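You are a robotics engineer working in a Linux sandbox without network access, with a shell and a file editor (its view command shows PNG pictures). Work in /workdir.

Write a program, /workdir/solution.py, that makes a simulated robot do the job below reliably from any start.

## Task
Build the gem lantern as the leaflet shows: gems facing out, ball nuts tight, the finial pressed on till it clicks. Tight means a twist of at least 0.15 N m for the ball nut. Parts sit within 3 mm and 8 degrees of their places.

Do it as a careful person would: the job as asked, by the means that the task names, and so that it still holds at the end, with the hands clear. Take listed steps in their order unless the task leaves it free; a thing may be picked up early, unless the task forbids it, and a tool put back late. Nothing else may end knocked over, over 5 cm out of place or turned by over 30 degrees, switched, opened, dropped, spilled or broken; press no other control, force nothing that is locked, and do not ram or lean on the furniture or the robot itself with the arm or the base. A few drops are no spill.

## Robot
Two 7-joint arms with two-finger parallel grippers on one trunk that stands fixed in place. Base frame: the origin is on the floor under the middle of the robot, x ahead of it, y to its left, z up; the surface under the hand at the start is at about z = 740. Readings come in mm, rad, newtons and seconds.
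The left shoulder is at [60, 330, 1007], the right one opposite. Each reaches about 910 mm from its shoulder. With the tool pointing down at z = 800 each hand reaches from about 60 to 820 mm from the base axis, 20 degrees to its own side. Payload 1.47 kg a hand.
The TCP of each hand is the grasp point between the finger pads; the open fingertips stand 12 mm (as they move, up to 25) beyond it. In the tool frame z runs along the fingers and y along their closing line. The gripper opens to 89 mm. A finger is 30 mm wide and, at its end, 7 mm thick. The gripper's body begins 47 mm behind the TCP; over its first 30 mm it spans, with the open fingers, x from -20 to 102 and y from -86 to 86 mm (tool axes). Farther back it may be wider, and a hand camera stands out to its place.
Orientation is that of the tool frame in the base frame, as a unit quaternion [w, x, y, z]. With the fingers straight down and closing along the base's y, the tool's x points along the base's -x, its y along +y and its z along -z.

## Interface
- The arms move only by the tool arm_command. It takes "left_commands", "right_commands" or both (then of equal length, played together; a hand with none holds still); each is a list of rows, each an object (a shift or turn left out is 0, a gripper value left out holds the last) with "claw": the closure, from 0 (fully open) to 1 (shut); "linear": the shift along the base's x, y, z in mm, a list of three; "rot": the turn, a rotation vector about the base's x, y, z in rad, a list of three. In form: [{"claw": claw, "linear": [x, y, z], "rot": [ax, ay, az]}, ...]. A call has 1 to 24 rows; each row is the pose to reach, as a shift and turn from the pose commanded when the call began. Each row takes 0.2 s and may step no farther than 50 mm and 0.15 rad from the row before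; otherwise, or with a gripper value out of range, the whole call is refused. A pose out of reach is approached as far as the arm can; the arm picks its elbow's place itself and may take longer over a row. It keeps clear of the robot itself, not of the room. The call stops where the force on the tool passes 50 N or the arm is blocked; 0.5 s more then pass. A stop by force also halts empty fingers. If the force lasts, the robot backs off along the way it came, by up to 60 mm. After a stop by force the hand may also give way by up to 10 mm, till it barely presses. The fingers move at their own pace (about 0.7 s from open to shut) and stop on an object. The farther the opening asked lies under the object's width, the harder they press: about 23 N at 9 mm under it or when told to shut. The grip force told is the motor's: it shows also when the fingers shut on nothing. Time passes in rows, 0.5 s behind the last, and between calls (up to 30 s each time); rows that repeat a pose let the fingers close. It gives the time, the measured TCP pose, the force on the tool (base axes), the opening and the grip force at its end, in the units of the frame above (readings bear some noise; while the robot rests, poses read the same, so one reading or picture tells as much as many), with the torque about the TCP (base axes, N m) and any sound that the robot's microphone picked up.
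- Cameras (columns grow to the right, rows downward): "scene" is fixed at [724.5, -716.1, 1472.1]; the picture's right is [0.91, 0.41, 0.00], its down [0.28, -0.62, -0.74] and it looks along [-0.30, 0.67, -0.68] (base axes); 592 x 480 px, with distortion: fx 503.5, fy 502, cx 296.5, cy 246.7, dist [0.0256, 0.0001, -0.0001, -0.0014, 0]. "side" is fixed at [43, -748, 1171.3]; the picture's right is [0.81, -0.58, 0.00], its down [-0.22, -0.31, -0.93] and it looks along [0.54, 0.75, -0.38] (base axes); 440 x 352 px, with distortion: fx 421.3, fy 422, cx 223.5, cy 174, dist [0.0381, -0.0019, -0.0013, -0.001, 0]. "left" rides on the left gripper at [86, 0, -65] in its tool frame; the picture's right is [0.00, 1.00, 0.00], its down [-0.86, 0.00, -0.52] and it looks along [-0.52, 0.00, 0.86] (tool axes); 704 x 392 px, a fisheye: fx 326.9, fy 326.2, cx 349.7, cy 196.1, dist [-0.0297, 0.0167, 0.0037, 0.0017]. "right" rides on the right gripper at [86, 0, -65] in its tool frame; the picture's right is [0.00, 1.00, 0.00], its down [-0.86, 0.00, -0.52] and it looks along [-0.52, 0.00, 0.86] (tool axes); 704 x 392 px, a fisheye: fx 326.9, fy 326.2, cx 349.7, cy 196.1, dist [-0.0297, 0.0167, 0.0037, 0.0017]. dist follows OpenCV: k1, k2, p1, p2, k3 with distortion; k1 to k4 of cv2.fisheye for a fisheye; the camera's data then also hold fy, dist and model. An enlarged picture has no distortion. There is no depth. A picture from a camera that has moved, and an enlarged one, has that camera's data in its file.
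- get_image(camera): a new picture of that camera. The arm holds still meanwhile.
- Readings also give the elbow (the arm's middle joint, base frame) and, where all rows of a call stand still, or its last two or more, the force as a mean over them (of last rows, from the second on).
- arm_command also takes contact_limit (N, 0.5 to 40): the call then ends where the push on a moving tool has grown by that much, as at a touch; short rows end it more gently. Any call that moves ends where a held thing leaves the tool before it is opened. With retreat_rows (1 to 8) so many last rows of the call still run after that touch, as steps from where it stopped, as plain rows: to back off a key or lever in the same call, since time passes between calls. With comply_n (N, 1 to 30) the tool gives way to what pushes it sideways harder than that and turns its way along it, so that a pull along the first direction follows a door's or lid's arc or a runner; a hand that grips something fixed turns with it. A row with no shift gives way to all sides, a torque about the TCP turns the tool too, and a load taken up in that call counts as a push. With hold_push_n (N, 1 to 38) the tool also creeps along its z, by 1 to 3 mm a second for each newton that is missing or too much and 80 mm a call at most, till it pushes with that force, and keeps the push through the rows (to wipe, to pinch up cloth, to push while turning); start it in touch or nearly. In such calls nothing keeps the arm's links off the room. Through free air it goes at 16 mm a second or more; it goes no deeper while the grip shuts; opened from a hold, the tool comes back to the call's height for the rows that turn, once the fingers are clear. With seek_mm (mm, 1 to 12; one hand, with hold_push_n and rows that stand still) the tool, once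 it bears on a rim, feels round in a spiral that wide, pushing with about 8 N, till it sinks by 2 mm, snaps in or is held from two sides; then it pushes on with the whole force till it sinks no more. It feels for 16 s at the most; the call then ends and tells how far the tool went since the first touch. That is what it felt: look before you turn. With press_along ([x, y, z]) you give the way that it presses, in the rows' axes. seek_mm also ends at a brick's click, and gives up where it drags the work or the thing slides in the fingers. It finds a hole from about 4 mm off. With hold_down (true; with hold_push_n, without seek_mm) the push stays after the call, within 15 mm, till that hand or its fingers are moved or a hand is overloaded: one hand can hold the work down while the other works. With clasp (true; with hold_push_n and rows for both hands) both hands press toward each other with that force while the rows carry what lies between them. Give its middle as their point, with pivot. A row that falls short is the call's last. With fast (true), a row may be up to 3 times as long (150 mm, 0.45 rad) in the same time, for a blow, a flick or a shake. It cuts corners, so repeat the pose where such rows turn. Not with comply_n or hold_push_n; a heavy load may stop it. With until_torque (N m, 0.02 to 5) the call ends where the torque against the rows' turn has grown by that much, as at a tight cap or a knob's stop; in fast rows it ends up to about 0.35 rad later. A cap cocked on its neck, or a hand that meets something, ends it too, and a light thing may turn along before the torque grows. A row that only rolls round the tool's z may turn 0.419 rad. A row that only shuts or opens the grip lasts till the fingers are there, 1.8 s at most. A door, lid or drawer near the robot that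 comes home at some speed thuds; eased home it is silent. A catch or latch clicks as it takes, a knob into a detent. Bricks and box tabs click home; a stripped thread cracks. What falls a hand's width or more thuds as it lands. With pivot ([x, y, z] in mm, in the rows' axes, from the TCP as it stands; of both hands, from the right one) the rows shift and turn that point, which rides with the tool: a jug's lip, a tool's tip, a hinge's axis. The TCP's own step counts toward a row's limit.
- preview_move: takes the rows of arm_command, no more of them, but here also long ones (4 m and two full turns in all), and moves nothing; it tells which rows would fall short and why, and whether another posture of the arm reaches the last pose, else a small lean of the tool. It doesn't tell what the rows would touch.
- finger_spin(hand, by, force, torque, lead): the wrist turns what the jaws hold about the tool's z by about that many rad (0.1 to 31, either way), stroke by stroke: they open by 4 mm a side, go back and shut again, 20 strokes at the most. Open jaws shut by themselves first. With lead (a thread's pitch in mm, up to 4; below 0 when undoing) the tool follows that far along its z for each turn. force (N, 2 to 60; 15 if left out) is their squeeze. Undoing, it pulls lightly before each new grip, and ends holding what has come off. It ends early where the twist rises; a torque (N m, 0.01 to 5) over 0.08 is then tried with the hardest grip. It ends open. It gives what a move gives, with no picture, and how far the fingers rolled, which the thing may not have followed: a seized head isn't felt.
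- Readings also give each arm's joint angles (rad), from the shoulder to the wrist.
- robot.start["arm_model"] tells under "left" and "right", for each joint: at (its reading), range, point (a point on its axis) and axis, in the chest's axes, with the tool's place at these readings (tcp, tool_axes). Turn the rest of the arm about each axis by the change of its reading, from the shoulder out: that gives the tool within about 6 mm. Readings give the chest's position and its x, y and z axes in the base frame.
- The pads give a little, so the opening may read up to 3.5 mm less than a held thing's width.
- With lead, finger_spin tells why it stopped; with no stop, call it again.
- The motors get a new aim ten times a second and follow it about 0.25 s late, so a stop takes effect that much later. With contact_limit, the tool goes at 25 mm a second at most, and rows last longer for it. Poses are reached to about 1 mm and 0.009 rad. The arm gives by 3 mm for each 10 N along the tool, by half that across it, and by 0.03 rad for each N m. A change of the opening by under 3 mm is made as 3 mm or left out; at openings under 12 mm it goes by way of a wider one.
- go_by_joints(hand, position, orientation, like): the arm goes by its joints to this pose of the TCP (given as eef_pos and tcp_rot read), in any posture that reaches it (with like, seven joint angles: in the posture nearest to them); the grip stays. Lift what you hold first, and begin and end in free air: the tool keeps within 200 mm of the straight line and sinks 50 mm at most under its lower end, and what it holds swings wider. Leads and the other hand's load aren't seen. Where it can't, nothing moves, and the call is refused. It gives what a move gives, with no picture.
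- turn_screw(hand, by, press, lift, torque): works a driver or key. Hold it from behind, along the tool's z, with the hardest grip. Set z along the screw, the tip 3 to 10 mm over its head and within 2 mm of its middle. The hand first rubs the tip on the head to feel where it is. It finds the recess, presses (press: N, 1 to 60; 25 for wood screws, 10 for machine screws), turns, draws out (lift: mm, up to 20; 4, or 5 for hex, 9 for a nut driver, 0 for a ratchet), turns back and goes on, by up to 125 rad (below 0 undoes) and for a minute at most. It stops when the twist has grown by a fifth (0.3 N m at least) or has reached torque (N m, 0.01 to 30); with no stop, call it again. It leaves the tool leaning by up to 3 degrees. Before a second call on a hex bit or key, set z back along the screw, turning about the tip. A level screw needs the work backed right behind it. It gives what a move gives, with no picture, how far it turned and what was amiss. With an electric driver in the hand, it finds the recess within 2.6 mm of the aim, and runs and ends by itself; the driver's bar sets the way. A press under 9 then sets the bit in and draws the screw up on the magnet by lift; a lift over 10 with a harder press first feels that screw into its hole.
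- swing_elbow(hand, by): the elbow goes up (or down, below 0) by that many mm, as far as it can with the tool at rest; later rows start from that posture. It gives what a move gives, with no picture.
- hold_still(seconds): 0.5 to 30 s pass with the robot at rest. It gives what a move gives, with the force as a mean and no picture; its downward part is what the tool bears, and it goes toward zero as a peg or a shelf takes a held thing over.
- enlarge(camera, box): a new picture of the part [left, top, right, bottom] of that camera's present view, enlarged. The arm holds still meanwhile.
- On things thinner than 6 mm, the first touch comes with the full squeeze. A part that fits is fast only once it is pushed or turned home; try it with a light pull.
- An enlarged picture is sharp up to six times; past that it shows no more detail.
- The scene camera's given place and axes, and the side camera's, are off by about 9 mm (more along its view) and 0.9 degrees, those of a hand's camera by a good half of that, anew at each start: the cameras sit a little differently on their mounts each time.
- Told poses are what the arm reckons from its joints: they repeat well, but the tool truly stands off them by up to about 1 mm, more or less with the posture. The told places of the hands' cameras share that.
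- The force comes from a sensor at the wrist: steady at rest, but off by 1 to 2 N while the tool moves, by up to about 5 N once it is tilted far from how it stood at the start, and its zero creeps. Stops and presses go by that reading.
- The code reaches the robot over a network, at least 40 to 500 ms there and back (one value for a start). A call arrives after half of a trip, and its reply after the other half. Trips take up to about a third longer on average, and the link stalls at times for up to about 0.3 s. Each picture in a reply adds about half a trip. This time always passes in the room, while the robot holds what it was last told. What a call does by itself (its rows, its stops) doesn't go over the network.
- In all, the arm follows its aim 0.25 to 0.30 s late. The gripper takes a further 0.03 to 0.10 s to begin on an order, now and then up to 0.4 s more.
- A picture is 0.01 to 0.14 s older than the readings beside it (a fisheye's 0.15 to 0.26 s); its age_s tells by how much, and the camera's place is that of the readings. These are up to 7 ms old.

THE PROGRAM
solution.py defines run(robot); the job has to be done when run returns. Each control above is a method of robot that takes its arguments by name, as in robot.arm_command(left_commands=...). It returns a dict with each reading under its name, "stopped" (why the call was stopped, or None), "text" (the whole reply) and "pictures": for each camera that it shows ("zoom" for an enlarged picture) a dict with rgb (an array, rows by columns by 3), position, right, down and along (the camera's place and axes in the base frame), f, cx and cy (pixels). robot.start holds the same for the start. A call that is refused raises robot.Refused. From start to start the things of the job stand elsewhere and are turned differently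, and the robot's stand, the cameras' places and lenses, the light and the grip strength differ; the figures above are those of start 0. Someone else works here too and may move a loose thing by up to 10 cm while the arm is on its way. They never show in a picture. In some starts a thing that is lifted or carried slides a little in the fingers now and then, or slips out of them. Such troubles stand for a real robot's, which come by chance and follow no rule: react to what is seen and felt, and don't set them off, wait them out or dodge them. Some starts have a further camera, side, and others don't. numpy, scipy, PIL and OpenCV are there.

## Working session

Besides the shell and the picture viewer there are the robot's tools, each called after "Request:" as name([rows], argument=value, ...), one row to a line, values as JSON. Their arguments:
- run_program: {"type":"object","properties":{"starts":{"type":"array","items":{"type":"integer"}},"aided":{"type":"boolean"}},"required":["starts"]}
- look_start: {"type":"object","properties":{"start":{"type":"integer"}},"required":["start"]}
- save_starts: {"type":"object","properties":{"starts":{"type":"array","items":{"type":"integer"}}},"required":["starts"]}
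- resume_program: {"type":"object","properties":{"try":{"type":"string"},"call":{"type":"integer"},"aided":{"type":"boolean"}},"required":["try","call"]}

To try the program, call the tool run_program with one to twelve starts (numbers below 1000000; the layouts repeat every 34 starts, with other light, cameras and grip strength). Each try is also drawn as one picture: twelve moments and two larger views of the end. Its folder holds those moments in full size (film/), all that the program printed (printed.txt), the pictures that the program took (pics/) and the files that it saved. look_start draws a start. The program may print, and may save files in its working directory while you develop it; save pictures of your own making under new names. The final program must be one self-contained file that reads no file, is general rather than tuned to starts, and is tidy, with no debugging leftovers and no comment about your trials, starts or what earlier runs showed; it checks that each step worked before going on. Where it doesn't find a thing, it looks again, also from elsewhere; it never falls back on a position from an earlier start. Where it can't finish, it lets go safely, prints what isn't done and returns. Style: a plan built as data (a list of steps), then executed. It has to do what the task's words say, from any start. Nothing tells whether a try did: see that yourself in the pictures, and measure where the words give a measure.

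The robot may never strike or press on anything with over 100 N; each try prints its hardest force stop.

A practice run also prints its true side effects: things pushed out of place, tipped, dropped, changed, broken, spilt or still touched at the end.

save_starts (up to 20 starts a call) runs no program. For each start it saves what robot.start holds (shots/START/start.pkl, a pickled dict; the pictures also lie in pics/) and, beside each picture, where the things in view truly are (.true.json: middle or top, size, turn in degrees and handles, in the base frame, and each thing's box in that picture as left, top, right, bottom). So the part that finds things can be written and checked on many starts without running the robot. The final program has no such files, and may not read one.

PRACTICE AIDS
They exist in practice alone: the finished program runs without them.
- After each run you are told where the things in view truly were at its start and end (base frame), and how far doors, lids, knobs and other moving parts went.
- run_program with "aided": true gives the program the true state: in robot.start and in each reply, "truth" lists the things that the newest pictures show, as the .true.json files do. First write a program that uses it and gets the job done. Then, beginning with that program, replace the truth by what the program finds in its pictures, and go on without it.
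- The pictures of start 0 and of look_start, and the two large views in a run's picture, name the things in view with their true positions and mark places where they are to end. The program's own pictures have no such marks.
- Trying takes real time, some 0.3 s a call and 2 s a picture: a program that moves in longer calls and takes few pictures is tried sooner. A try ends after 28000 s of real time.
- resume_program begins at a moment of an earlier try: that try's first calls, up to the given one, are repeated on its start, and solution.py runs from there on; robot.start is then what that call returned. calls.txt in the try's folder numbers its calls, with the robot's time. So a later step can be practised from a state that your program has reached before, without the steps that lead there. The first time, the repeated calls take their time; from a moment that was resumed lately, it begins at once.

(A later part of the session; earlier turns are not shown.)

View /workdir/runs/042_start518/film.png

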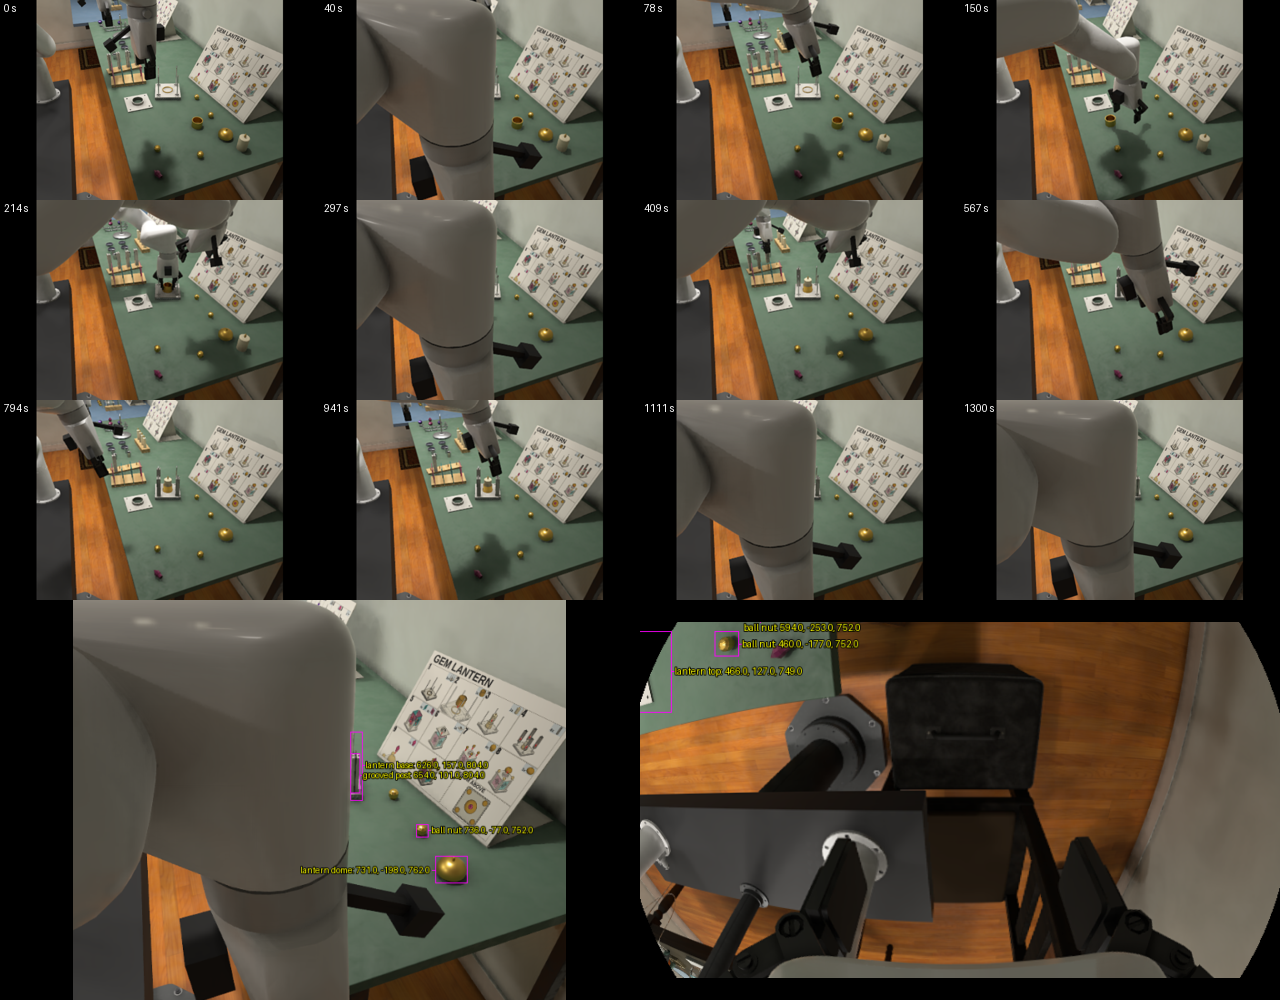

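```bash
cd /workdir; cat src/d_scene.py
```

```text
# ---------------------------------------------------------------- the table and what is on it

CELL = 2.0
GRID = np.stack(np.meshgrid(np.arange(-100, 1200, CELL), np.arange(-800, 800, CELL), indexing="ij"), -1)
MIDDLE = np.array([480.0, -30.0])


def cells(points):
    at = np.round((points[..., :2] - GRID[0, 0]) / CELL).astype(int)
    return np.clip(at[..., 0], 0, GRID.shape[0] - 1), np.clip(at[..., 1], 0, GRID.shape[1] - 1)


def footprint(solids, frame, origin=GRID[0, 0], size=GRID.shape[:2]):
    mask = np.zeros(size, np.uint8)
    for solid in solids:
        at = (apply(frame, solid.corners)[:, 1::-1] - origin[::-1]) * 16 / CELL
        cv2.fillConvexPoly(mask, cv2.convexHull(at.astype(np.int32)), 1, shift=4)
    return mask


def grown(image, by):
    size = 2 * int(round(by / CELL)) + 1
    return cv2.dilate(image, cv2.getStructuringElement(cv2.MORPH_ELLIPSE, (size, size)))


def clutter(views):
    """A plan of the table: 0 where some picture sees it bare, 1 where none does."""
    points = np.dstack([GRID, np.full(GRID.shape[:2], TABLE + 8)])
    least = np.ones(GRID.shape[:2], np.float32)
    for view in views:
        least = np.fmin(least, norm(view.hues(points)))
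    return np.clip((least - 0.05) / 0.07, 0, 1)


class Room:
    """The heights of the things, widened by three margins."""
    MARGINS = (2, 6, 14)

    def __init__(self, cover):
        top = np.zeros(GRID.shape[:2], np.float32)
        for shape, frame in cover:
            for solid in shape.solids:
                at = np.nonzero(footprint([solid], frame))
                planes, levels = solid.planes @ inverse(frame), apply(frame, solid.corners)[:, 2]
                up = planes[planes[:, 2] > 0.05]
                roof = (-(GRID[at] @ up[:, :2].T + up[:, 3]) / up[:, 2]).min(1)
                top[at] = np.maximum(top[at], np.clip(roof, levels.min(), levels.max()))
        self.top = np.maximum(top, TABLE)
        self.maps = [np.maximum(grown(top, margin) + margin / 2, TABLE + 1) - 2 for margin in self.MARGINS]

    def around(self, points):
        """The widest margin that the points keep from all things; 0 if they meet one."""
        at = cells(points)
        return max([m for m, top in zip(self.MARGINS, self.maps) if np.all(points[..., 2] > top[at])], default=0)


def hue_shares(views, points, cover):
    """For each hue, the share of the points that show it; gold may also glare."""
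    shown = np.concatenate([view.shows(points, cover) for view in views])
    hues = np.vstack([view.hues(points[None])[0] for view in views])[shown]
    glare = np.concatenate([view.glares(points) for view in views])[shown]
    closest = norm(hues[:, None] - np.array(list(HUES.values()))).argmin(1)
    return {hue: np.sum((closest == k) | (glare & (hue == "gold"))) / max(len(hues), 1) for k, hue in enumerate(HUES)}


def core(shape):
    """Points spread through a shape's largest solid."""
    corners = max((solid.corners for solid in shape.solids), key=lambda c: np.ptp(c, axis=0).prod())
    return np.vstack([corners.mean(0) + k * (corners - corners.mean(0)) for k in (0.3, 0.5, 0.7)])


def nearest(views, point):
    views = [view for view in views if view.inside(view.project(point), 30)]
    return sorted(views, key=lambda view: norm(view.frame[:3, 3] - point))[:5]


def moved(thing):
    """A thing's frame by parameters: a shift, a turn about the vertical, and two tilts, first about its x."""
    pivot = shift(*thing.middle) @ turn(z=heading(thing.frame[:3, 0]))
    local = inverse(pivot) @ thing.frame
    return lambda x: shift(*x[:3]) @ pivot @ turn(z=x[3]) @ turn(*x[4:6]) @ local


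class Scene:
    """Where the things are."""

    def __init__(self, shoulders):
        self.things = [Thing(kind, turn(z=90), lost=True, vague=kind is FINIAL) for kind in STOCK]
        self.base = self.things[STOCK.index(BASE)]
        for kind, (part, slots) in RACKED.items():
            self.things += [Thing(part, turn(z=90) @ slot, self.things[STOCK.index(kind)]) for slot in slots]
        self.within_reach = np.min([norm(GRID - s[:2]) for s in shoulders], 0) < 1000
        self.within_reach &= (GRID[..., 0] > 150) & (np.abs(GRID[..., 1]) < 640)
        self.bare = np.zeros(GRID.shape[:2], np.uint8)
        self.heed, self.inland = np.ones((2, *GRID.shape[:2]), np.float32)

    def riders(self, carrier):
        return [thing for thing in self.things if thing.on is carrier]

    def loose(self, kind):
        return [thing for thing in self.things if thing.kind is kind and thing.on is not self.base and thing.known]

    def host(self, seat):
        return self.things[STOCK.index(seat.host)]

    def place(self, seat):
        return self.host(seat).frame @ seat.frame if seat.host else seat.frame

    def occupant(self, seat):
        parts = [t for t in self.riders(self.host(seat)) if t.kind is seat.kind and t.known]
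        return next((part for part in parts if norm((part.frame - self.place(seat))[:3, 3]) < 15), None)

    def free_slots(self, thing):
        """The seats in a rack that a thing could stand in."""
        return [seat for seat in RACK_SEATS
                if seat.kind is thing.kind and self.host(seat).known and self.occupant(seat) in (None, thing)]

    def cover(self, *but):
        return [(t.kind.shape, t.frame) for t in self.things if t.known and t not in but]

    def put(self, thing, frame):
        """Gives a thing a new frame; what it carries goes along."""
        for rider in self.riders(thing):
            rider.frame = frame @ inverse(thing.frame) @ rider.frame
        thing.frame = frame

    def carry(self, thing, frame, on):
        """Notes that the robot has taken a thing elsewhere; its old place is bare now."""
        if not thing.on:
            self.bare |= grown(footprint(thing.kind.shape.solids, thing.frame), 8)
        self.put(thing, frame)
        thing.on = on

    def lose(self, thing):
        """Marks a thing as lost, and with it the rack that may have taken it along."""
        for each in (thing, thing.on or thing):
            each.lost = each.vague = True

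    def missing(self):
        return [thing.kind.name for thing in self.things if thing.lost]

    def measure(self, thing, views, span=5.0, level=0.0, rise=0.0):
        """Fits a thing to the views. Gives its frame, and the share of its outline that was found.

        It may be off by span to the side, and by level from a height that lies rise above its last.
        """
        kind, cover = thing.kind, self.cover(thing)
        sightings = [Sighting(view, kind.shape, moved(thing), cover, shade=kind.shade) for view in views]
        step = max(1.0, span / 6)
        swing = np.degrees(step / max(norm(thing.corners[:, :2] - thing.middle[:2]).max(), 15)) * 1.5
        round_ = abs(thing.frame[2, 2]) > 0.98 and kind.period < 45
        leaning, askew = thing.upright and kind is PANE, not thing.upright and kind in OTHER_END and len(views) > 1
        x = search(sightings, rise * np.eye(6)[2], (0, span, step), (1, span, step),
                   (3, 0 if round_ else 3 * swing, swing), (4, 4 * leaning * (span > 4), 2))
        spread = [5, 5, 5, 10, 10, 10] if askew else [5, 5, level, 0 if round_ else 10, 2 * leaning, 0]
        x, share = fit(sightings, x, spread, (1.5 * step, 1.2, 0.8, 0.5, 0.4))
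        return moved(thing)(x), share

    def recognise(self, thing, views):
        """Finds out from close views how a lost thing rests near its frame."""
        kind, ground = thing.kind, Room(self.cover()).top[cells(thing.middle)]
        spot = shift(*thing.middle[:2], ground) @ turn(z=heading(thing.frame[:3, 2]))
        frames, body = [thing.frame, *(spot @ kind.lies)], shift(*core(kind.shape).mean(0))
        if kind is CANDLE and not thing.upright:
            frames.append(thing.frame @ body @ turn(y=180) @ inverse(body))
        fits = [self.measure(Thing(kind, frame), views, 10, level=2) for frame in frames]
        note("rests", kind.name, [(round(lean(f)), round(share, 2)) for f, share in fits])
        frame, share = max(fits, key=lambda entry: entry[1] - kind.doubt * lean(entry[0]) / 180)
        if share > 0.5:
            thing.frame, thing.lost, thing.vague = frame, False, False
            if kind is PANE:
                self.turn_gems(thing, views[-1])

    @staticmethod
    def turn_gems(pane, view):
        """Notes which of its faces a pane has its gems on; tells whether that is news."""
        facing = apply(inverse(pane.frame), view.frame[:3, 3])[1] > 0
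        near_face = pane.frame @ turn(z=0 if facing else 180)
        news = facing != (Sighting(view, GEMS, lambda x: near_face).strength(None) > 0.11)
        note(" gems", facing, Sighting(view, GEMS, lambda x: near_face).strength(None))
        pane.frame = pane.frame @ turn(z=180 * news)
        return news

    def likeness(self, thing, view):
        """A map of a view: 1 where it turns from the ground's hue to a thing's, -1 where not, 0 if it cannot tell."""
        rack, unlike, alike = np.zeros((3, *view.rgb.shape[:2]), np.uint8)
        hue = thing.hue or thing.kind.hues[0]
        for other in [other for other in self.things if other.known]:
            mask = rack if other.kind in RACKED else alike if hue == (other.hue or other.kind.hues[0]) else unlike
            for solid in other.kind.shape.solids:
                outline = view.project(apply(other.frame, solid.corners)).clip(-5000, 5000)
                cv2.fillConvexPoly(mask, cv2.convexHull(outline.astype(np.int32)), 1)
        ground, own = rack * complex(*HUES["wood"]), complex(*HUES[hue])
        change = ((view.chroma() - view.table) @ [1, 1j] - ground) * np.exp(-1j * np.angle(own - ground))
        excess = np.minimum(change.real, abs(own - ground) + 1.5 * abs(own) - change.real)
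        excess -= abs(change.imag) / 2 + 0.3 * abs(own) ** 2 + 0.04
        return cv2.GaussianBlur((np.clip(30 * excess, unlike - 1.0, 1) * (1 - alike)).astype(np.float32), (0, 0), 2)

    def tumbled(self, thing, views):
        """The frame near a thing's last one, at any tilt, in which it covers most of its hue in the views."""
        shape, random, ground = thing.kind.shape, np.random.default_rng(0), Room(self.cover()).top
        views = nearest(views, thing.middle)
        maps, size = [self.likeness(thing, view) for view in views], np.ptp(shape.corners, axis=0)
        points = size * random.uniform(-0.5, 0.5, (120, 3))
        poses = random.uniform([-110, -110, -60, 0, 0, -180], [110, 110, 0, 360, 95, 180], (15000, 6))
        poses[:, :3] += thing.middle
        for scale in np.geomspace(0.5, 0.02, 20):
            turns = Rotation.from_euler("ZYZ", poses[:, 3:], degrees=True).as_matrix()
            poses[:, 2] = np.max([poses[:, 2], TABLE + np.abs(turns[:, 2]) @ size / 2, ground[cells(poses)] + 4], 0)
            score = np.zeros(len(poses))
            for (view, like), some in itertools.product(zip(views, maps), np.arange(len(poses)).reshape(-1, 750)):
                at = view.project(poses[some, None, :3] + points @ turns[some].transpose(0, 2, 1)).astype(np.float32)
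                sight = poses[some, :3] - view.frame[:3, 3]
                area = np.abs(np.einsum("ni,nij->nj", sight, turns[some])) @ (size.min() / size) / norm(sight)
                score[some] += area * cv2.remap(like, at[..., 0], at[..., 1], cv2.INTER_LINEAR).mean(1) / len(views)
            best = np.argsort(-score)[:150]
            frame = shift(*poses[best[0], :3])
            frame[:3, :3] = turns[best[0]]
            poses = np.repeat(poses[best], 15, 0) + scale * random.normal(0, [30, 30, 20, 40, 30, 30], (2250, 6))
        frame = frame @ shift(*-shape.middle)
        return min(2 * score.max(), 0.55), frame @ OTHER_END[thing.kind] if lean(frame) > 90 else frame

    def perched(self, thing, views):
        """How much of a small thing's hue the views show on top of other things, and the spot where they show most."""
        heights = Room(self.cover(*self.loose(LEAFLET))).top
        on_top = (heights > TABLE + 3) & (heights < TABLE + 150)
        spots, shape = np.column_stack([GRID[on_top], heights[on_top]]), thing.kind.shape
        score, count = np.zeros(len(spots)), np.zeros(len(spots))
        for view, some in itertools.product(views, np.array_split(np.arange(len(spots)), 3)):
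            at = view.project(spots[some, None] + circle(shape.radius / 2, shape.middle[2], sides=8)).astype(np.float32)
            score[some] += cv2.remap(self.likeness(thing, view), at[..., 0], at[..., 1], cv2.INTER_LINEAR).mean(1)
            count[some] += view.inside(at).all(1)
        score /= np.maximum(count, 4)
        return min(score.max(), 0.55), shift(*spots[score.argmax()])

    def proposals(self, thing, plan):
        """The frames at which a thing's footprint stands out most in the plan."""
        found, kind, shape = [], thing.kind, thing.kind.shape
        for rest in kind.rests if thing.vague else kind.rests[:1]:
            period = 360 if lean(rest) % 180 else kind.period if kind.period >= 90 else 1
            yaws = np.arange(-45, 46, 3) if kind is LEAFLET else np.arange(0, period, min(15, 360 / kind.shape.radius))
            size = 2 * int((norm(apply(rest, kind.shape.corners)[:, :2]).max() + 12) / CELL) + 1
            best, best_yaw = np.full(plan.shape, -1.0), np.zeros(plan.shape)
            for yaw in yaws:
                inside = footprint(shape.solids, turn(z=yaw) @ rest, np.full(2, -CELL * (size // 2)), (size, size))
                rim = grown(inside, 8) - grown(inside, 2)
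                response = cv2.filter2D(plan, -1, (inside / inside.sum() - rim / rim.sum()).astype(np.float32))
                best_yaw[response > best] = yaw
                best = np.maximum(best, response)
            peaks = np.nonzero((best == ndimage.maximum_filter(best, 15)) & (best > 0.3) & self.within_reach)
            found += [(best[at], shift(*GRID[at], TABLE) @ turn(z=best_yaw[at]) @ rest) for at in zip(*peaks)]
        return sorted(found, key=lambda entry: -entry[0])

    def clearest(self, trial, views, but):
        """The three views that show a thing best."""
        points, cover = apply(trial.frame, core(trial.kind.shape)), self.cover(*but)
        clear = [(view.shows(points, cover).mean(), view) for view in views]
        clear.sort(key=lambda entry: norm(entry[1].frame[:3, 3] - trial.middle) / (entry[0] + 0.01) ** 2)
        return [view for part, view in clear[:3] if part > 0.4 * clear[0][0]]

    def judge(self, thing, frame, views):
        """How well the views agree with a lost thing at this frame, and its better frame."""
        kind, trial = thing.kind, Thing(thing.kind, frame)
        views = self.clearest(trial, views, [thing])
        if not views:
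            return 0.0, frame
        shares = hue_shares(views, apply(frame, core(kind.shape)), self.cover())
        colour = 1 if kind is PANE and lean(frame) < 45 else sum(shares[hue] for hue in kind.hues)
        if colour < 0.3:
            return 0.0, frame
        fits = [self.measure(trial, [view]) for view in views]
        frame = max(fits, key=lambda entry: entry[1])[0]
        for rider in self.riders(thing):
            fits.append(self.measure(Thing(rider.kind, frame @ inverse(thing.frame) @ rider.frame), views[:1]))
        return np.mean([share for _, share in fits]) * min(1.0, colour + 0.3), frame

    def find(self, thing, views, plan):
        """Looks for a lost thing where it was, and wherever no known thing stands."""
        kind = thing.kind
        for shape, frame in self.cover():
            plan[grown(footprint(shape.solids, frame), 2) > 0] = 0
        judged = [(*self.judge(thing, thing.frame, views), 0.6)] if thing.frame[2, 3] > 0 else []
        proposals = self.proposals(thing, plan)[:8 * len(kind.rests)]
        if kind in OTHER_END:
            response, frame = self.tumbled(thing, views)
            proposals += [(response, frame @ turn(z=z)) for z in (0, 180 if kind is PANE else 45) if lean(frame) > 10]
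            proposals += [(0.55, self.place(seat)) for seat in self.free_slots(thing)]
        elif thing.vague and kind.shape.radius < 50:
            response, spot = self.perched(thing, views)
            proposals += [(response, frame) for frame in spot @ kind.lies if response > 0.3]
        for response, frame in proposals:
            if self.riders(thing):
                frame = frame @ turn(z=-round(heading((inverse(thing.frame) @ frame)[:3, 0]) / kind.period) * kind.period)
            if all(response > score * earlier for score, _, earlier in judged):
                judged.append((*self.judge(thing, frame, views), response))
        note(kind.name, [(round(s, 2), round(r, 2), f[:2, 3].round().tolist(), round(lean(f))) for s, f, r in judged if s > 0])
        score, frame, response = max(judged, key=lambda entry: entry[0] * entry[2], default=(0, None, 0))
        if score * response > 0.2:
            if norm(apply(frame, kind.shape.middle) - thing.middle) > 15 or lean(frame) > 10:
                thing.on = None
            self.put(thing, frame)
            thing.lost, thing.vague = False, thing.vague and not thing.on

    def update(self, views):
        """Looks for all lost things in new views of the table."""
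        plan = clutter(views)
        self.bare = (plan < 0.5).astype(np.uint8)
        for thing in self.things:
            if thing.lost:
                self.find(thing, views, plan * self.heed)
        for pane in self.loose(PANE):
            if not pane.hue:
                points = apply(pane.frame, [[x, 0, z] for x in range(-30, 31, 6) for z in (50, 60, 70, 80, 90)])
                pane.hue = max(PANE.hues, key=hue_shares(views, points, self.cover(pane)).get)

    def map_table(self):
        """Notes where the table ends, and what else is on it: that counts for little when a thing is looked for again."""
        self.heed[self.clearance(*self.things) == 0] = 0.4
        table = ndimage.binary_fill_holes(self.clearance(*(thing for thing in self.things if thing.kind is not LEAFLET)))
        self.inland = CELL * ndimage.distance_transform_edt(table)

    def steps_inland(self, point):
        """The steps from a point that gain room to the table's edge and the leaflet, best first."""
        steps = np.vstack([circle(length, 0, sides=16) for length in (60, 110, 160)])
        gain = np.minimum(self.inland[cells(point + steps)], 170) - self.inland[cells(point)] - 0.5 * norm(steps)
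        return steps[np.argsort(-gain)[:np.sum(gain > 10)]]

    def clearance(self, *but):
        """For each cell, how far the table is bare all round it."""
        free = self.bare.copy()
        for thing in but:
            free |= grown(footprint(thing.kind.shape.solids, thing.frame), 8)
        for shape, frame in self.cover(*but):
            free[footprint(shape.solids, frame) > 0] = 0
        return CELL * cv2.distanceTransform(free, cv2.DIST_L2, 5)

    def free_spots(self, radius):
        """Places on the bare table with room around them, the roomiest in the robot's middle first."""
        room = self.clearance() - radius
        worth = np.where(room > 12, np.minimum(room, 55) - 0.25 * norm(GRID - MIDDLE), -np.inf)
        while worth.max() > -np.inf:
            spot = GRID[np.unravel_index(worth.argmax(), worth.shape)]
            worth[norm(GRID - spot) < 60] = -np.inf
            yield spot
```

```bash
cd /workdir; sed -n 1,330p src/f_build.py
```

```text
# ---------------------------------------------------------------- building

HIGH = 1046.0
LOOKOUTS = np.array([(380, 400), (540, 420), (700, 380), (680, 120), (530, 110), (370, 110)])
LOOKOUT_SHIFTS = ((0, 0), (-45, -70), (-20, 60))
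BEARINGS = (100, 65, 135, 85, 115, 75, 125, 100, 65, 135, 85, 115)
WIDE = np.array([[x, y, 100] for x in (-80, 80) for y in (-64, 40)])
PECKS = [np.zeros(3), *circle(0.9, 0, sides=6), *circle(1.8, 0, sides=10)]
BUILT = Shape([block([-62, 62], [-62, 62], [0, 146])])


def swept(frames, points):
    frames = np.array(frames)
    return np.einsum("fij,pj->fpi", frames[:, :3, :3], points) + frames[:, None, :3, 3]


class Builder:
    def __init__(self, robot):
        readings = dict(robot.start)
        self.hands = [Hand(robot, name, readings) for name in ("left", "right")]
        self.scene = Scene([hand.shoulder for hand in self.hands])
        self.shifts = itertools.cycle(LOOKOUT_SHIFTS)
        self.parallax = np.zeros(3)
        self.latest, self.attempt = None, 0

    @property
    def clicked(self):
        return any(sound in hand.heard for hand in self.hands for sound in ("snap", "click"))

    def other(self, hand):
        return self.hands[hand is self.hands[0]]

    # -------- getting about

    def route(self, hand, goal):
        """Goals that lead over the things to a goal, no higher than they have to; a part is not raised at the edge."""
        points, load = gripper(round(hand.opening)).skin[::3], hand.grasp and hand.grasp.thing
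        if load:
            part = apply(hand.grasp.in_hand, load.kind.shape.skin)
            points = np.vstack([points, part, part + [0, 0, 10]])
        room, lead = Room(self.scene.cover(load)), []

        def passable(goals, margin):
            frames = hand.path(goals, 25, since=1)
            return room.around(swept(frames, points)) >= margin and min(map(hand.reach_left, frames)) > 3

        def raised(frame, level):
            return hand.raised(frame, level - frame[2, 3])

        def drawn_in(frame, by):
            return shift(*-by * unit(heading(frame[:3, 3] - hand.shoulder))) @ frame

        if load and not load.on and hand.miss(hand.grasp.taken_at) < 5:
            lifted = hand.raised(hand.pose, 50)
            ways = ([lifted, shift(*step) @ lifted] for step in self.scene.steps_inland(load.middle))
            lead = next((way for way in ways if strain(hand, way[1], 50) < np.inf and passable(way, 14)), [])
            note(" inland", self.scene.inland[cells(load.middle)], lead and (lead[1] - lead[0])[:2, 3])
        start = lead[-1] if lead else hand.pose
        for margin, inward, level in itertools.product((14, 6), (0, 70, 140), np.arange(goal[2, 3], 1150, 20)):
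            goals = [raised(start, level), raised(goal, level)]
            if inward:
                goals[1:1] = [raised(drawn_in(start, inward), level), raised(drawn_in(goal, inward), level)]
            if passable(goals, margin):
                return [*lead, *goals, goal]
        raise Trouble(f"no free way for the {hand.name} hand")

    def travel(self, hand, goal):
        """Takes the working hand to a goal; the idle one gives way if it has to."""
        if hand.wound and hand.miss(goal) > 200:
            self.park(hand)
        goals, idle = self.route(hand, goal), self.other(hand)
        frames, corners = hand.path(goals), gripper(round(FULL_OPENING)).corners
        apart = cKDTree(apply(idle.pose, corners)).query(swept(frames, corners))[0].min()
        if apart < 90 or min((frame[1, 3] - idle.pose[1, 3]) * hand.side for frame in frames) < 60:
            self.park(idle)
        hand.move(*goals)

    def park(self, hand):
        """Takes a hand aside; what it holds stays well over the table."""
        goal = tool_frame([450 if hand.grasp else 330, 520 * hand.side, HIGH], 180)
        if norm(goal[:3, 3] - hand.pose[:3, 3]) > 10:
            hand.move(*self.route(hand, goal))
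        if hand.wound:
            hand.unwind()

    def watch(self, hand, seat):
        """Puts the idle hand where its camera sees a seat from the side, and a pane there not edge on."""
        if hand.wound:
            self.park(hand)
        room, place, options = Room(self.scene.cover()), self.scene.place(seat), []
        host = self.scene.host(seat).frame
        busy = cKDTree(apply(self.other(hand).pose, gripper(round(FULL_OPENING)).skin))
        for bearing, distance, skew in itertools.product(hand.side * np.arange(60, 141, 10), (350, 390), (0, -20, 20)):
            eye = host[:3, 3] + distance * unit(bearing) + [0, 0, 330]
            tool = tool_frame(eye, bearing + 180 + skew, -28) @ shift(*-CAMERA[:3, 3])
            slant = abs(wrap(bearing - heading(host[:3, 0]), 90))
            cost = strain(hand, tool, 0) + crowding(room, tool, [FULL_OPENING]) + distance / 100 + abs(skew) / 15
            cost += 20 * (busy.query(apply(tool, gripper(round(FULL_OPENING)).corners))[0].min() < 70)
            if seat.kind is PANE:
                cost += max(0, 28 - abs(wrap(heading(eye - place[:3, 3]) - heading(place[:3, 0]), 180))) / 3
            cost += abs(abs(bearing) - BEARINGS[self.attempt]) / 25 + abs(slant - 27) / 15
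            options.append((cost, len(options), tool))
        tool = min(options)[2]
        if norm(tool[:3, 3] - hand.pose[:3, 3]) > 30 or norm(tool[:3, 0] - hand.pose[:3, 0]) > 0.1:
            hand.move(*self.route(hand, tool))
        if hand.opening < 80:
            hand.open_to(FULL_OPENING)

    # -------- looking

    def survey(self):
        """Looks for the lost things from above, each time from other places."""
        views, lookouts = [], LOOKOUTS + next(self.shifts)
        for hand in self.hands:
            self.park(hand)
        for hand in [hand for hand in self.hands if not hand.grasp]:
            own = []
            hand.open_to(FULL_OPENING)
            for x, y in lookouts:
                hand.move(tool_frame([x, y * hand.side, HIGH], 180, 15))
                hand.settle()
                if hand.calibrated or hand.calibrate():
                    own.append(hand.look(apply(hand.pose @ CAMERA, WIDE)))
            self.park(hand)
            if not own:
                raise Trouble(f"the {hand.name} camera does not show its fingers clearly")
            hand.learn_table(own)
            views += own
        self.scene.update(views)

    def locate(self, hand, thing, span, views=()):
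        """Measures a thing from close by, also in earlier views; it counts as lost if it is not there."""
        hand.settle()
        views, fits = [*views, hand.look(thing.corners)], []
        for rise in (0, -2.5, 2.5) if thing.kind is NUT and thing.on else (0,):
            fits.append(self.scene.measure(thing, views, span, 1.5 * (span < 5), rise))
            if fits[-1][1] > 0.92:
                break
        frame, share = max(fits, key=lambda entry: entry[1])
        note("see", thing.kind.name, hand.name, frame[:3, 3], (frame - thing.frame)[:3, 3], lean(frame), share)
        debug([Sighting(view, thing.kind.shape, lambda x: frame, self.scene.cover(thing)) for view in views[-1:]], None)
        if share < 0.45:
            self.scene.lose(thing)
            raise Trouble(f"the {thing.kind.name} is no longer where it was")
        self.scene.put(thing, frame)

    def look_from_side(self, grasp):
        """A view of a thing from beside the way to it; of a standing pane from where its gems should be."""
        hand, thing, room = grasp.hand, grasp.thing, Room(self.scene.cover())
        ways = [thing.frame[:3, 1]] if thing.kind is PANE and thing.upright else [grasp.tool[:3, 1], -grasp.tool[:3, 1]]
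        goals = [hand.raised(shift(*aside * unit(heading(way))) @ grasp.above, rise)
                 for rise, aside, way in itertools.product((25, 70, 120), (85, 65, 45), ways)]
        goals = [goal for goal in goals if hand.reach_left(goal) > 6 and crowding(room, goal, [hand.opening]) < 1]
        if not goals:
            raise Trouble(f"the {thing.kind.name} cannot be seen from the side")

        def behind_fingers(goal):
            points = apply(inverse(goal) @ thing.frame, core(thing.kind.shape))
            return jaws(round(hand.opening)).hides(points, CAMERA[:3, 3]).mean() > 0.4

        note(" side", [int(behind_fingers(goal)) for goal in goals])
        self.travel(hand, min(goals, key=behind_fingers))
        hand.settle()
        return hand.look(thing.corners)

    def examine(self, thing):
        """Sees from close by how a thing rests."""
        room = Room(self.scene.cover(thing))
        options = (grasp for rise in (0, 15, 50, 110)
                   for grasp in grasps(self.hands, Thing(thing.kind, shift(z=rise) @ thing.frame), room))
        grasp = next(options, None)
        if not grasp:
            return self.drag(thing)
        hand, grasp.in_hand, grasp.thing = grasp.hand, inverse(grasp.tool) @ thing.frame, thing
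        grasp.other_end = False
        hand.open_to(FULL_OPENING)
        side = self.look_from_side(grasp)
        self.travel(hand, grasp.above)
        hand.settle()
        views = [side, hand.look(thing.corners)]
        self.scene.lose(thing)
        self.scene.recognise(thing, views)
        note("examined", thing.middle, lean(thing.frame))
        debug([Sighting(view, thing.kind.shape, lambda x: thing.frame, self.scene.cover(thing)) for view in views], None)
        if thing.lost:
            raise Trouble(f"the {thing.kind.name} is no longer where it was")

    def align(self, hand, seat, spin, close):
        """Measures the held part against the seat's host with both cameras; gives the tool's seated frame."""
        grasp, host, witness = hand.grasp, self.scene.host(seat), self.other(hand)
        part, target = grasp.thing, self.scene.place(seat) @ turn(z=spin)
        mouth = apply(target, [0, 0, seat.depth])
        kinds = seat.mates if close else (*seat.mates, BASE, TOP, *[NUT] * (seat.kind is not NUT))
        guides = [thing for thing in [host, *self.scene.riders(host)] if thing.kind in kinds and thing is not part]
        points = np.vstack([apply(hand.pose @ grasp.in_hand, part.kind.shape.corners), *(t.corners for t in [host, *guides])])
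        if close:
            across = apply(target, part.kind.shape.corners)[:, :2] - mouth[:2]
            points = mouth + np.array([[*(xy + 14 * xy / norm(xy)), z] for xy in across for z in (-22, 32)])
        hand.settle()
        own, side = hand.look(points), witness.look(points)
        side.cover.append((gripper(round(hand.opening)), own.tool))
        pivot, pads = shift(*mouth), shift(z=fingertip(hand.opening) - 12)

        def amiss(x):
            return shift(*x[0:3]) @ pivot @ turn(*x[3:6]) @ inverse(pivot)

        def in_hand(x):
            return pads @ nudge(x[6:12]) @ inverse(pads) @ grasp.in_hand

        def sightings(thing, place):
            cover = self.scene.cover(thing, part) + [(part.kind.shape, own.tool @ grasp.in_hand)] * (thing is not part)
            return [Sighting(view, thing.kind.shape, place, cover, camera, thing.kind.shade, 600 if close else 300)
                    for view, camera in ((own, None), (side, lambda x: shift(*x[12:15]) @ side.frame))]

        held = sightings(part, lambda x: own.tool @ in_hand(x))
        fixed = [sightings(t, lambda x, t=t: amiss(x) @ t.frame) for t in guides]
        by_own, by_side = [pair[0] for pair in fixed], [pair[1] for pair in fixed]
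        x, tilt = np.zeros(15), 0.1 if seat.kind is NUT else 3
        twist = 2 if seat.kind.period in (30, 90) or seat.host is PANE_RACK else 0
        if close:
            x[12:15] = self.parallax
            spread = [1, 1, 1, 0, 0, 0.1, 0.5, 0.2, 0.5, 0.1, 0.1 * tilt, 0.1 * twist, 1, 1, 1]
        else:
            across = 12 + int(abs(side.frame[1, 0]) > abs(side.frame[0, 0]))
            starts = (x, search(by_own, x, (0, 5, 0.8), (1, 5, 0.8)))
            x, _ = max((fit(by_own, start, [3, 3, 0, 0, 0, 2] + [0] * 9) for start in starts), key=lambda entry: entry[1])
            x = search(by_side, x, (across, 8, 0.8), (14, 8, 0.8))
            x, _ = fit(by_side, x, [0] * 12 + [3, 3, 3])
            x = search(held, x, (6, 10, 0.8), (8, 14, 0.8), (10, 4 * tilt, 1.5))
            spread = [3, 3, 3, 0.2, 0.2, 2, 3, 0.5, 3, 0.3, tilt, twist, 3, 3, 3]
        x, _ = fit(held + by_own + by_side, x, spread)
        shares = [fit(group, x, [1e-3] * 15, (0.4,))[1] for group in (held, held[1:], by_own, by_side)]
        note(" close" if close else " align", x, np.array(shares))
        debug(held + by_own + by_side, x)
        if not close and shares[3] < 0.35:
            self.scene.lose(host)
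            raise Trouble(f"the {host.kind.name} is no longer where it was")
        if shares[0] < (0.55 if close else 0.42):
            raise Trouble(f"the {part.kind.name} is not seen where the fingers should hold it")
        grasp.in_hand, self.parallax = in_hand(x), x[12:15]
        if not close:
            self.scene.put(host, shift(*x[:2]) @ pivot @ turn(z=x[5]) @ inverse(pivot) @ host.frame)
        return amiss(x) @ target @ inverse(own.tool @ grasp.in_hand) @ hand.pose

    # -------- handling

    def reach_for(self, grasp):
        """Brings the open fingers round a thing, by eye."""
        hand, thing = grasp.hand, grasp.thing
        hand.open_to(grasp.opening)
        views = [self.look_from_side(grasp)] if thing.kind is PANE or not thing.upright else []
        self.travel(hand, grasp.above)
        self.locate(hand, thing, 10, views)
        if thing.kind is PANE and thing.upright and self.scene.turn_gems(thing, views[0]):
            raise Trouble("the pane's gems are on its other side")
        hand.move(shift(z=-15) @ grasp.above)
        if hand.feel(shift(z=3) @ grasp.tool, 5, 4):
            hand.move(grasp.above)
            thing.vague = not thing.on
            raise Trouble(f"the fingers met something on their way to the {thing.kind.name}")
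        self.locate(hand, thing, 3, views)
        if thing.kind is PANE and not thing.upright:
            hand.move(shift(z=3) @ grasp.tool)
            hand.feel(shift(z=-3) @ grasp.tool, 2, 0.7)
        else:
            hand.move(grasp.tool)

    def take(self, grasp):
        hand, thing = grasp.hand, grasp.thing
        self.reach_for(grasp)
        unloaded = hand.force
        hand.open_to(grasp.width - 10)
        note(" grip", hand.opening, hand.force, hand.readings[hand.name + "_grasp_force"], 180 - lean(hand.pose))
        if not -4 < hand.opening - grasp.width < 2.5:
            hand.open_to(grasp.opening)
            thing.vague = not thing.on
            raise Trouble(f"the fingers did not close on the {thing.kind.name}")
        thing.frame, grasp.other_end, grasp.taken_at = grasp.tool @ grasp.in_hand, False, hand.pose
        hand.grasp = self.latest = grasp
        if thing.on and thing.on.kind in RACKED:
            self.draw_out(hand, unloaded)
        elif thing.kind is NUT and thing.aloft:
            self.tug(hand, unloaded)

    def tug(self, hand, unloaded):
        """Feels that a nut taken from the lantern is not screwed to it."""
        nut = hand.grasp.thing
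        hand.move(shift(z=3) @ hand.pose)
        hand.settle()
        note(" tug", (unloaded - hand.force)[2])
        if (unloaded - hand.force)[2] > 3:
            hand.move(hand.grasp.taken_at)
            self.let_go(hand)
            nut.on = self.scene.base
            raise Trouble("the nut is fast on its rod")

    def draw_out(self, hand, unloaded):
        """Lifts a part off its rack, set straight so that it does not jam, and feels that the rack stays behind."""
        grasp, part = hand.grasp, hand.grasp.thing
        straight = shift(*part.frame[:3, 3]) @ turn(z=heading(part.frame[:3, 0])) @ inverse(grasp.in_hand)
        hand.move(shift(z=1) @ straight, hand.raised(straight, 30), step=12)
        hand.settle()
        note(" weight", (unloaded - hand.force)[2])
        if (unloaded - hand.force)[2] > 1.4:
            hand.feel(straight, 4, 2)
            self.let_go(hand)
            self.scene.lose(part)
            raise Trouble(f"the {part.kind.name} is jammed in its rack")

    def drag(self, thing):
        """Slides a thing toward the open table, with the fingertips on it or just behind it."""
        hand, tool, step = best_drag(self.hands, thing, self.scene)
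        half = np.ptp(thing.corners[:, 2]) / 2
        hand.open_to(8)
        self.travel(hand, shift(z=half + 25) @ tool)
        hand.feel(shift(z=-half - 6) @ tool, 3, 2)
        bearing_down = {"hold_push_n": 6, "press_along": [0, 0, -1]} if thing.kind is PANE else {}
        hand.feel(shift(*step) @ hand.pose, 15, 3, **bearing_down)
        hand.move(hand.raised(hand.pose, 40))
        self.scene.carry(thing, shift(*(hand.pose - tool)[:2, 3] / 2) @ thing.frame, None)
        self.scene.lose(thing)
        self.survey()

    def let_go(self, hand):
        """Opens the hand and lifts it off the part."""
        grasp, hand.grasp = hand.grasp, None
        hand.open_to(hand.opening + 12)
        hand.move(hand.raised(hand.pose, grasp.rise(hand.pose)))
```

```bash
cd /workdir; sed -n 330,600p src/f_build.py; cat src/g_plan.py
```

```text
        hand.move(hand.raised(hand.pose, grasp.rise(hand.pose)))

    def set_down(self, hand, seat):
        """Puts the held part on the table."""
        grasp = hand.grasp
        _, spin = best_setting(grasp, seat, self.scene, Room(self.scene.cover(grasp.thing)))
        frame = shift(z=TABLE - apply(seat.frame, seat.kind.shape.corners)[:, 2].min()) @ seat.frame @ turn(z=spin)
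        seated = frame @ inverse(grasp.in_hand)
        self.travel(hand, shift(z=seat.hover) @ seated)
        if not hand.feel(shift(z=-6) @ seated, 3, 1.5) or hand.pose[2, 3] > seated[2, 3] + 15:
            raise Trouble(f"the {seat.kind.name} did not come to rest on the table")
        note(" set", seat.kind.name, (hand.pose - seated)[:3, 3])
        self.scene.carry(grasp.thing, frame, None)
        self.let_go(hand)
        grasp.thing.vague = True

    def put_back(self, hand):
        """Sets the held part down where it was taken."""
        grasp = hand.grasp
        self.travel(hand, hand.raised(grasp.taken_at, 50))
        hand.feel(shift(z=-3) @ grasp.taken_at, 3, 2)
        self.scene.carry(grasp.thing, hand.pose @ grasp.in_hand, None)
        self.let_go(hand)
        grasp.thing.vague = True

    def fetch(self, seat):
        """Gives the hand that holds the part for a seat, in a grasp that takes it there."""
        for _ in range(12):
            grasp, stopover = next_transfer(self.hands, seat, self.scene)
            unracked = [thing for thing in self.scene.loose(seat.kind) if not thing.on]
            if not grasp and (not unracked or any(hand.grasp for hand in self.hands)):
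                break
            thing = grasp.thing if grasp else min(unracked, key=lambda thing: thing.upright)
            if thing.vague:
                self.examine(thing)
            elif not grasp:
                self.drag(thing)
            else:
                if not grasp.hand.grasp:
                    self.take(grasp)
                if not stopover:
                    return grasp.hand
                (self.insert if stopover.host else self.set_down)(grasp.hand, stopover)
        raise Trouble(f"no {seat.kind.name} can be taken to its place")

    def approach(self, hand, seat, spin):
        """Brings the held part just over its seat, by eye; gives the tool's seated frame."""
        grasp, hover, corners = hand.grasp, shift(z=seat.hover), seat.kind.shape.corners
        place = self.scene.place(seat) @ turn(z=spin)
        self.travel(hand, hover @ place @ inverse(grasp.in_hand))
        self.scene.carry(grasp.thing, place, self.scene.host(seat))
        self.watch(self.other(hand), seat)
        for _ in range(3):
            seated = self.align(hand, seat, spin, close=False)
            miss = apply(hover @ seated @ grasp.in_hand, corners) - apply(hand.pose @ grasp.in_hand, corners)
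            hand.move(hover @ seated)
            if norm(miss).max() < 4:
                break
        if hand.feel(shift(z=seat.depth + 8) @ seated, 4, 4):
            raise Trouble(f"the {seat.kind.name} met something above its place")
        return self.align(hand, seat, spin, close=True)

    def lead_in(self, hand, seat, seated):
        """Sets one corner of a pane in its groove and slides it home there, so the other finds room."""
        in_hand = hand.grasp.in_hand
        for x, z, tilt in ((-1.5, 6, 4), (-1.5, -0.8, 4), (1.3, -0.8, 4), (1.0, -5, 0), (0, -9, 0)):
            met = hand.feel(seated @ in_hand @ shift(x, 0, seat.depth + z) @ turn(y=tilt) @ inverse(in_hand), 4, 1)
            if met:
                note("  lead met", x, z, hand.force)
            if met and x < 1.2:
                return

    def lower(self, hand, seat, seated):
        """Feels the part down into its seat, trying beside the spot wherever it bears on a rim.

        One that stops just short wherever it is tried may have slid in the fingers; that is left to the eye.
        """
        levels = {seat.depth + 4: 2, seat.depth + 1.5: 1, max(seat.depth - 4, 0): 0.7, 7: 4, -4: 0.7}
        for k, aside in enumerate(PECKS):
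            line, height = shift(*aside) @ seated, hand.pose[2, 3] - seated[2, 3]
            if k:
                hand.move(shift(z=2.5) @ hand.pose, shift(z=height + 2) @ line)
            for level, step in sorted(levels.items(), reverse=True):
                if level < height and hand.feel(shift(z=level) @ line, 5, step):
                    hand.move(shift(z=-1.5) @ hand.pose)
                    break
            note("  down", seat.kind.name, aside[:2], (hand.pose - seated)[:3, 3], hand.force)
            if hand.pose[2, 3] < seated[2, 3] + seat.slack:
                return
            if hand.pose[2, 3] > seated[2, 3] + seat.depth + 4:
                break
        if hand.pose[2, 3] > seated[2, 3] + min(seat.slack + 6, seat.depth / 3):
            raise Trouble(f"the {seat.kind.name} did not go in")

    def insert(self, hand, seat):
        """Puts the held part in a seat on a host."""
        part = hand.grasp.thing
        _, spin = best_setting(hand.grasp, seat, self.scene, Room(self.scene.cover(part)))
        seated = self.approach(hand, seat, spin)
        if seat.kind is PANE:
            self.lead_in(hand, seat, seated)
        self.lower(hand, seat, seated)
        if seat.kind in (NUT, FINIAL):
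            part.frame = shift(z=hand.pose[2, 3] - seated[2, 3]) @ part.frame
        self.let_go(hand)

    # -------- steps

    def find_things(self):
        for hand in self.hands:
            hand.move(shift(z=max(0, HIGH - hand.pose[2, 3])) @ hand.pose)
        for _ in LOOKOUT_SHIFTS:
            self.survey()
            if not self.scene.missing():
                return self.scene.map_table()
        raise Trouble("not found: " + ", ".join(self.scene.missing()))

    def fetch_base(self):
        """Draws the base in a little, if the arm at the racks does not reach over all of it."""
        base, racks = self.scene.base, self.scene.loose(PANE_RACK)
        hand = min(self.hands, key=lambda hand: norm(hand.shoulder - racks[0].middle))
        stations = np.vstack([square(44, 180), circle(44, 229, sides=4)])

        def reach(step):
            return min(hand.reach_left(tool_frame(point + step, 0)) for point in apply(base.frame, stations))

        if reach(0) > 25:
            return
        room, options = Room(self.scene.cover(base)), []
        plinth = apply(base.frame, Shape(BASE.shape.solids[:1]).skin) + [0, 0, 4]
        for length, way in itertools.product(range(6, 160, 8), range(0, 360, 10)):
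            step = length * unit(way)
            margins = [room.around(plinth + part * step) for part in np.arange(1, 0, -20 / length)]
            if min(margins) >= 6:
                worth = 3 * min(reach(step), 40) + 2 * margins[0] - length
                options.append((reach(step) < 10, -worth, length, way))
        *_, length, way = min(options)
        note("base", reach(0), length, way, reach(length * unit(way)))
        seat = Seat(BASE, shift(*length * unit(way)) @ base.frame, host=None)
        _, grasp = best_transfer(grasps(self.hands, base, room), seat, self.scene, room)
        if not grasp:
            raise Trouble("the base is out of reach")
        self.take(grasp)
        hand, there = grasp.hand, shift(*length * unit(way)) @ grasp.tool
        hand.move(shift(z=6) @ grasp.tool, shift(z=6) @ there, shift(z=-1) @ there, step=6)
        self.scene.carry(base, there @ grasp.in_hand, None)
        self.let_go(hand)
        self.locate(hand, base, 10)

    def make_room(self):
        """Moves the things aside that the fingers could not get at beside the built lantern."""
        scene = self.scene
        for thing in [thing for kind in (NUT, DOME, FINIAL) for thing in scene.loose(kind)]:
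            built = Room([*scene.cover(thing), (BUILT, scene.base.frame)])

            def hardship(trial):
                return min((grasp.cost for grasp in grasps(self.hands, trial, built)), default=np.inf)

            if norm(thing.middle - scene.base.middle) < 220 and hardship(thing) == np.inf:
                room = Room(scene.cover(thing))
                _, grasp, stopover = best_stopover(grasps(self.hands, thing, room), scene, room, hardship)
                note("room", thing.kind.name, thing.middle, stopover and stopover.frame[:2, 3])
                if grasp:
                    self.take(grasp)
                    self.set_down(grasp.hand, stopover)

    def fit_part(self, seat):
        """Sets a part in its seat, unless it has come to be there, and sees that it is."""
        if self.latest and self.latest.hand.grasp or not self.scene.occupant(seat):
            hand = self.fetch(seat)
            for each in self.hands:
                each.heard = ""
            self.insert(hand, seat)
        else:
            self.travel(self.latest.hand, self.latest.above)
            self.locate(self.latest.hand, self.latest.thing, 8)
        part = self.latest.thing
        meant = shift(*(self.scene.place(seat) - part.frame)[:2, 3]) @ part.frame
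        self.locate(self.latest.hand, part, 3)
        amiss = part.middle - apply(meant, part.kind.shape.middle)
        if norm(amiss) > 4.5 or amiss[2] > max(seat.slack, 2.4):
            part.on = None
            raise Trouble(f"the {part.kind.name} is not in its place")
        part.frame = meant

    def upright_grasp(self, seat):
        """The best grasp from straight above on the part in a seat; an empty seat is filled first."""
        if not self.scene.occupant(seat) or self.latest.hand.grasp:
            self.fit_part(seat)
        part = self.scene.occupant(seat)
        options = [g for g in grasps(self.hands, part, Room(self.scene.cover(part))) if lean(g.tool) > 175]
        if not options:
            raise Trouble(f"the {seat.kind.name} is out of reach")
        return min(options, key=lambda g: g.cost + 0.5 * (g.hand is not self.latest.hand)
                   + 0.3 * norm(g.tool[:3, 0] - g.hand.pose[:3, 0]))

    def tighten(self, seat):
        """Runs a nut down its rod till the twist rises, and sees that it lies on the top."""
        grasp = self.upright_grasp(seat)
        hand, nut, place, tight = grasp.hand, grasp.thing, self.scene.place(seat), False
        for _ in range(6):
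            self.reach_for(grasp)
            reply = hand.call("finger_spin", hand=hand.name, by=15, force=15, torque=0.21, lead=0.8)
            note("spin", reply["text"].split("chest axes")[1].split("\n", 1)[-1].replace("\n", " | "))
            nut.frame = shift(z=max(-1.9, (place - nut.frame)[2, 3])) @ nut.frame
            hand.move(grasp.above)
            if tight := "rose to the torque" in reply["text"]:
                break
        self.locate(hand, nut, 4)
        note(" nut z", (nut.frame - place)[:3, 3])
        if not tight or nut.frame[2, 3] > place[2, 3] + 3:
            raise Trouble("the nut is not tight on the top")
        nut.frame = place

    def press(self, seat):
        """Takes the finial from above and pushes it down, a little harder each time, till it is heard to click."""
        grasp = self.upright_grasp(seat)
        hand = grasp.hand
        if not self.clicked:
            self.take(grasp)
            rest, start = hand.force, hand.pose
            for _ in range(14):
                push = hand.force - rest
                note("press", push, (hand.pose - start)[:3, 3], hand.heard[:6], hand.opening)
                if self.clicked or push[2] > 34 or hand.pose[2, 3] < start[2, 3] - 9:
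                    break
                hand.command([{"linear": [0.25 * push[0], 0.25 * push[1], -3]}] * 2)
            self.let_go(hand)
        else:
            self.travel(hand, grasp.above)
        self.locate(hand, grasp.thing, 3)
        if not self.clicked:
            raise Trouble("the finial does not click")

    def withdraw(self):
        """Parks the hands; what one still holds goes back to where it was taken."""
        for hand in self.hands:
            if hand.grasp and not hand.slipped:
                self.put_back(hand)
            hand.grasp = None
        for hand in self.hands:
            self.park(hand)

    def recover(self):
        """Gets ready for another try after a trouble."""
        for hand in self.hands:
            if hand.slipped:
                thing, hand.grasp = hand.grasp.thing, None
                if norm(way := hand.pose[:2, 3] - thing.middle[:2]) > 60:
                    self.scene.carry(thing, shift(*way) @ thing.frame, None)
                self.scene.lose(thing)
        if self.attempt % 3 == 2:
            held = [hand.grasp.thing for hand in self.hands if hand.grasp]
            for thing in self.scene.things:
                if thing.kind in GRIPS and not thing.on and thing not in (self.scene.base, *held):
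                    self.scene.lose(thing)
        for hand in sorted(self.hands, key=lambda hand: hand.pose[2, 3], reverse=True):
            if self.attempt > 1 or not hand.grasp:
                self.park(hand)
        if self.scene.missing():
            self.survey()
        if self.attempt % 2 == 0 and self.scene.base.known:
            for hand in self.hands:
                if hand.grasp and hand.grasp.thing.kind not in OTHER_END:
                    self.put_back(hand)


# ---------------------------------------------------------------- the plan

SEATS = [Seat(HOLDER, shift(z=18), 5, 30, (BASE,)),
         Seat(CANDLE, shift(z=22.5), 27.5, 53, (HOLDER,)),
         *(Seat(POST, shift(x, y, 14), 114.3, 139, (BASE,), slack=2.3) for x, y in RODS),
         *(Seat(PANE, turn(z=side) @ shift(0, 44, 18), 96, 133, (POST,), hue, slack=12)
           for side, hue in ((0, "pink"), (90, "teal"), (270, "teal"), (180, "pink"))),
         Seat(TOP, shift(z=114), 14.3, 39, (BASE, POST)),
         *(Seat(NUT, shift(x, y, 119), 9.3, 34, (BASE, TOP), slack=7.8) for x, y in RODS),
         Seat(DOME, shift(z=127), 6, 36, (TOP, NUT), slack=1.8),
         Seat(FINIAL, shift(z=162), 9, 34, (DOME,), slack=4)]

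FASTENINGS = {NUT: ("tighten", Builder.tighten), FINIAL: ("press home", Builder.press)}

PLAN = [("find the things", Builder.find_things, ()),
        ("bring the base within reach", Builder.fetch_base, ()),
        ("make room around the base", Builder.make_room, ()),
        *((f"{verb} a {seat.kind.name}", action, (seat,)) for seat in SEATS
          for verb, action in [("fit", Builder.fit_part), FASTENINGS.get(seat.kind, (None, None))] if action),
        ("take the hands away", Builder.withdraw, ())]
TRIES = len(BEARINGS)


def carry_out(builder, name, action, arguments):
    """Does one step, trying again after a trouble or a search that finds nothing; tells whether it got done."""
    for builder.attempt in range(TRIES):
        try:
            if builder.attempt:
                builder.recover()
            action(builder, *arguments)
            return True
        except (Trouble, ValueError) as trouble:
            note("TROUBLE", builder.hands[0].readings["t"], trouble, "" if isinstance(trouble, Trouble) else _tb.format_exc())
            print(f"While trying to {name}: {trouble}.")
    return False


def run(robot):
    builder = Builder(robot)
    for k, step in enumerate(PLAN):
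        if not carry_out(builder, *step):
            print("Not done:", "; ".join(name for name, _, _ in PLAN[k:-1] or [step]))
            carry_out(builder, *PLAN[-1])
            return
    print("The lantern is built.")
```

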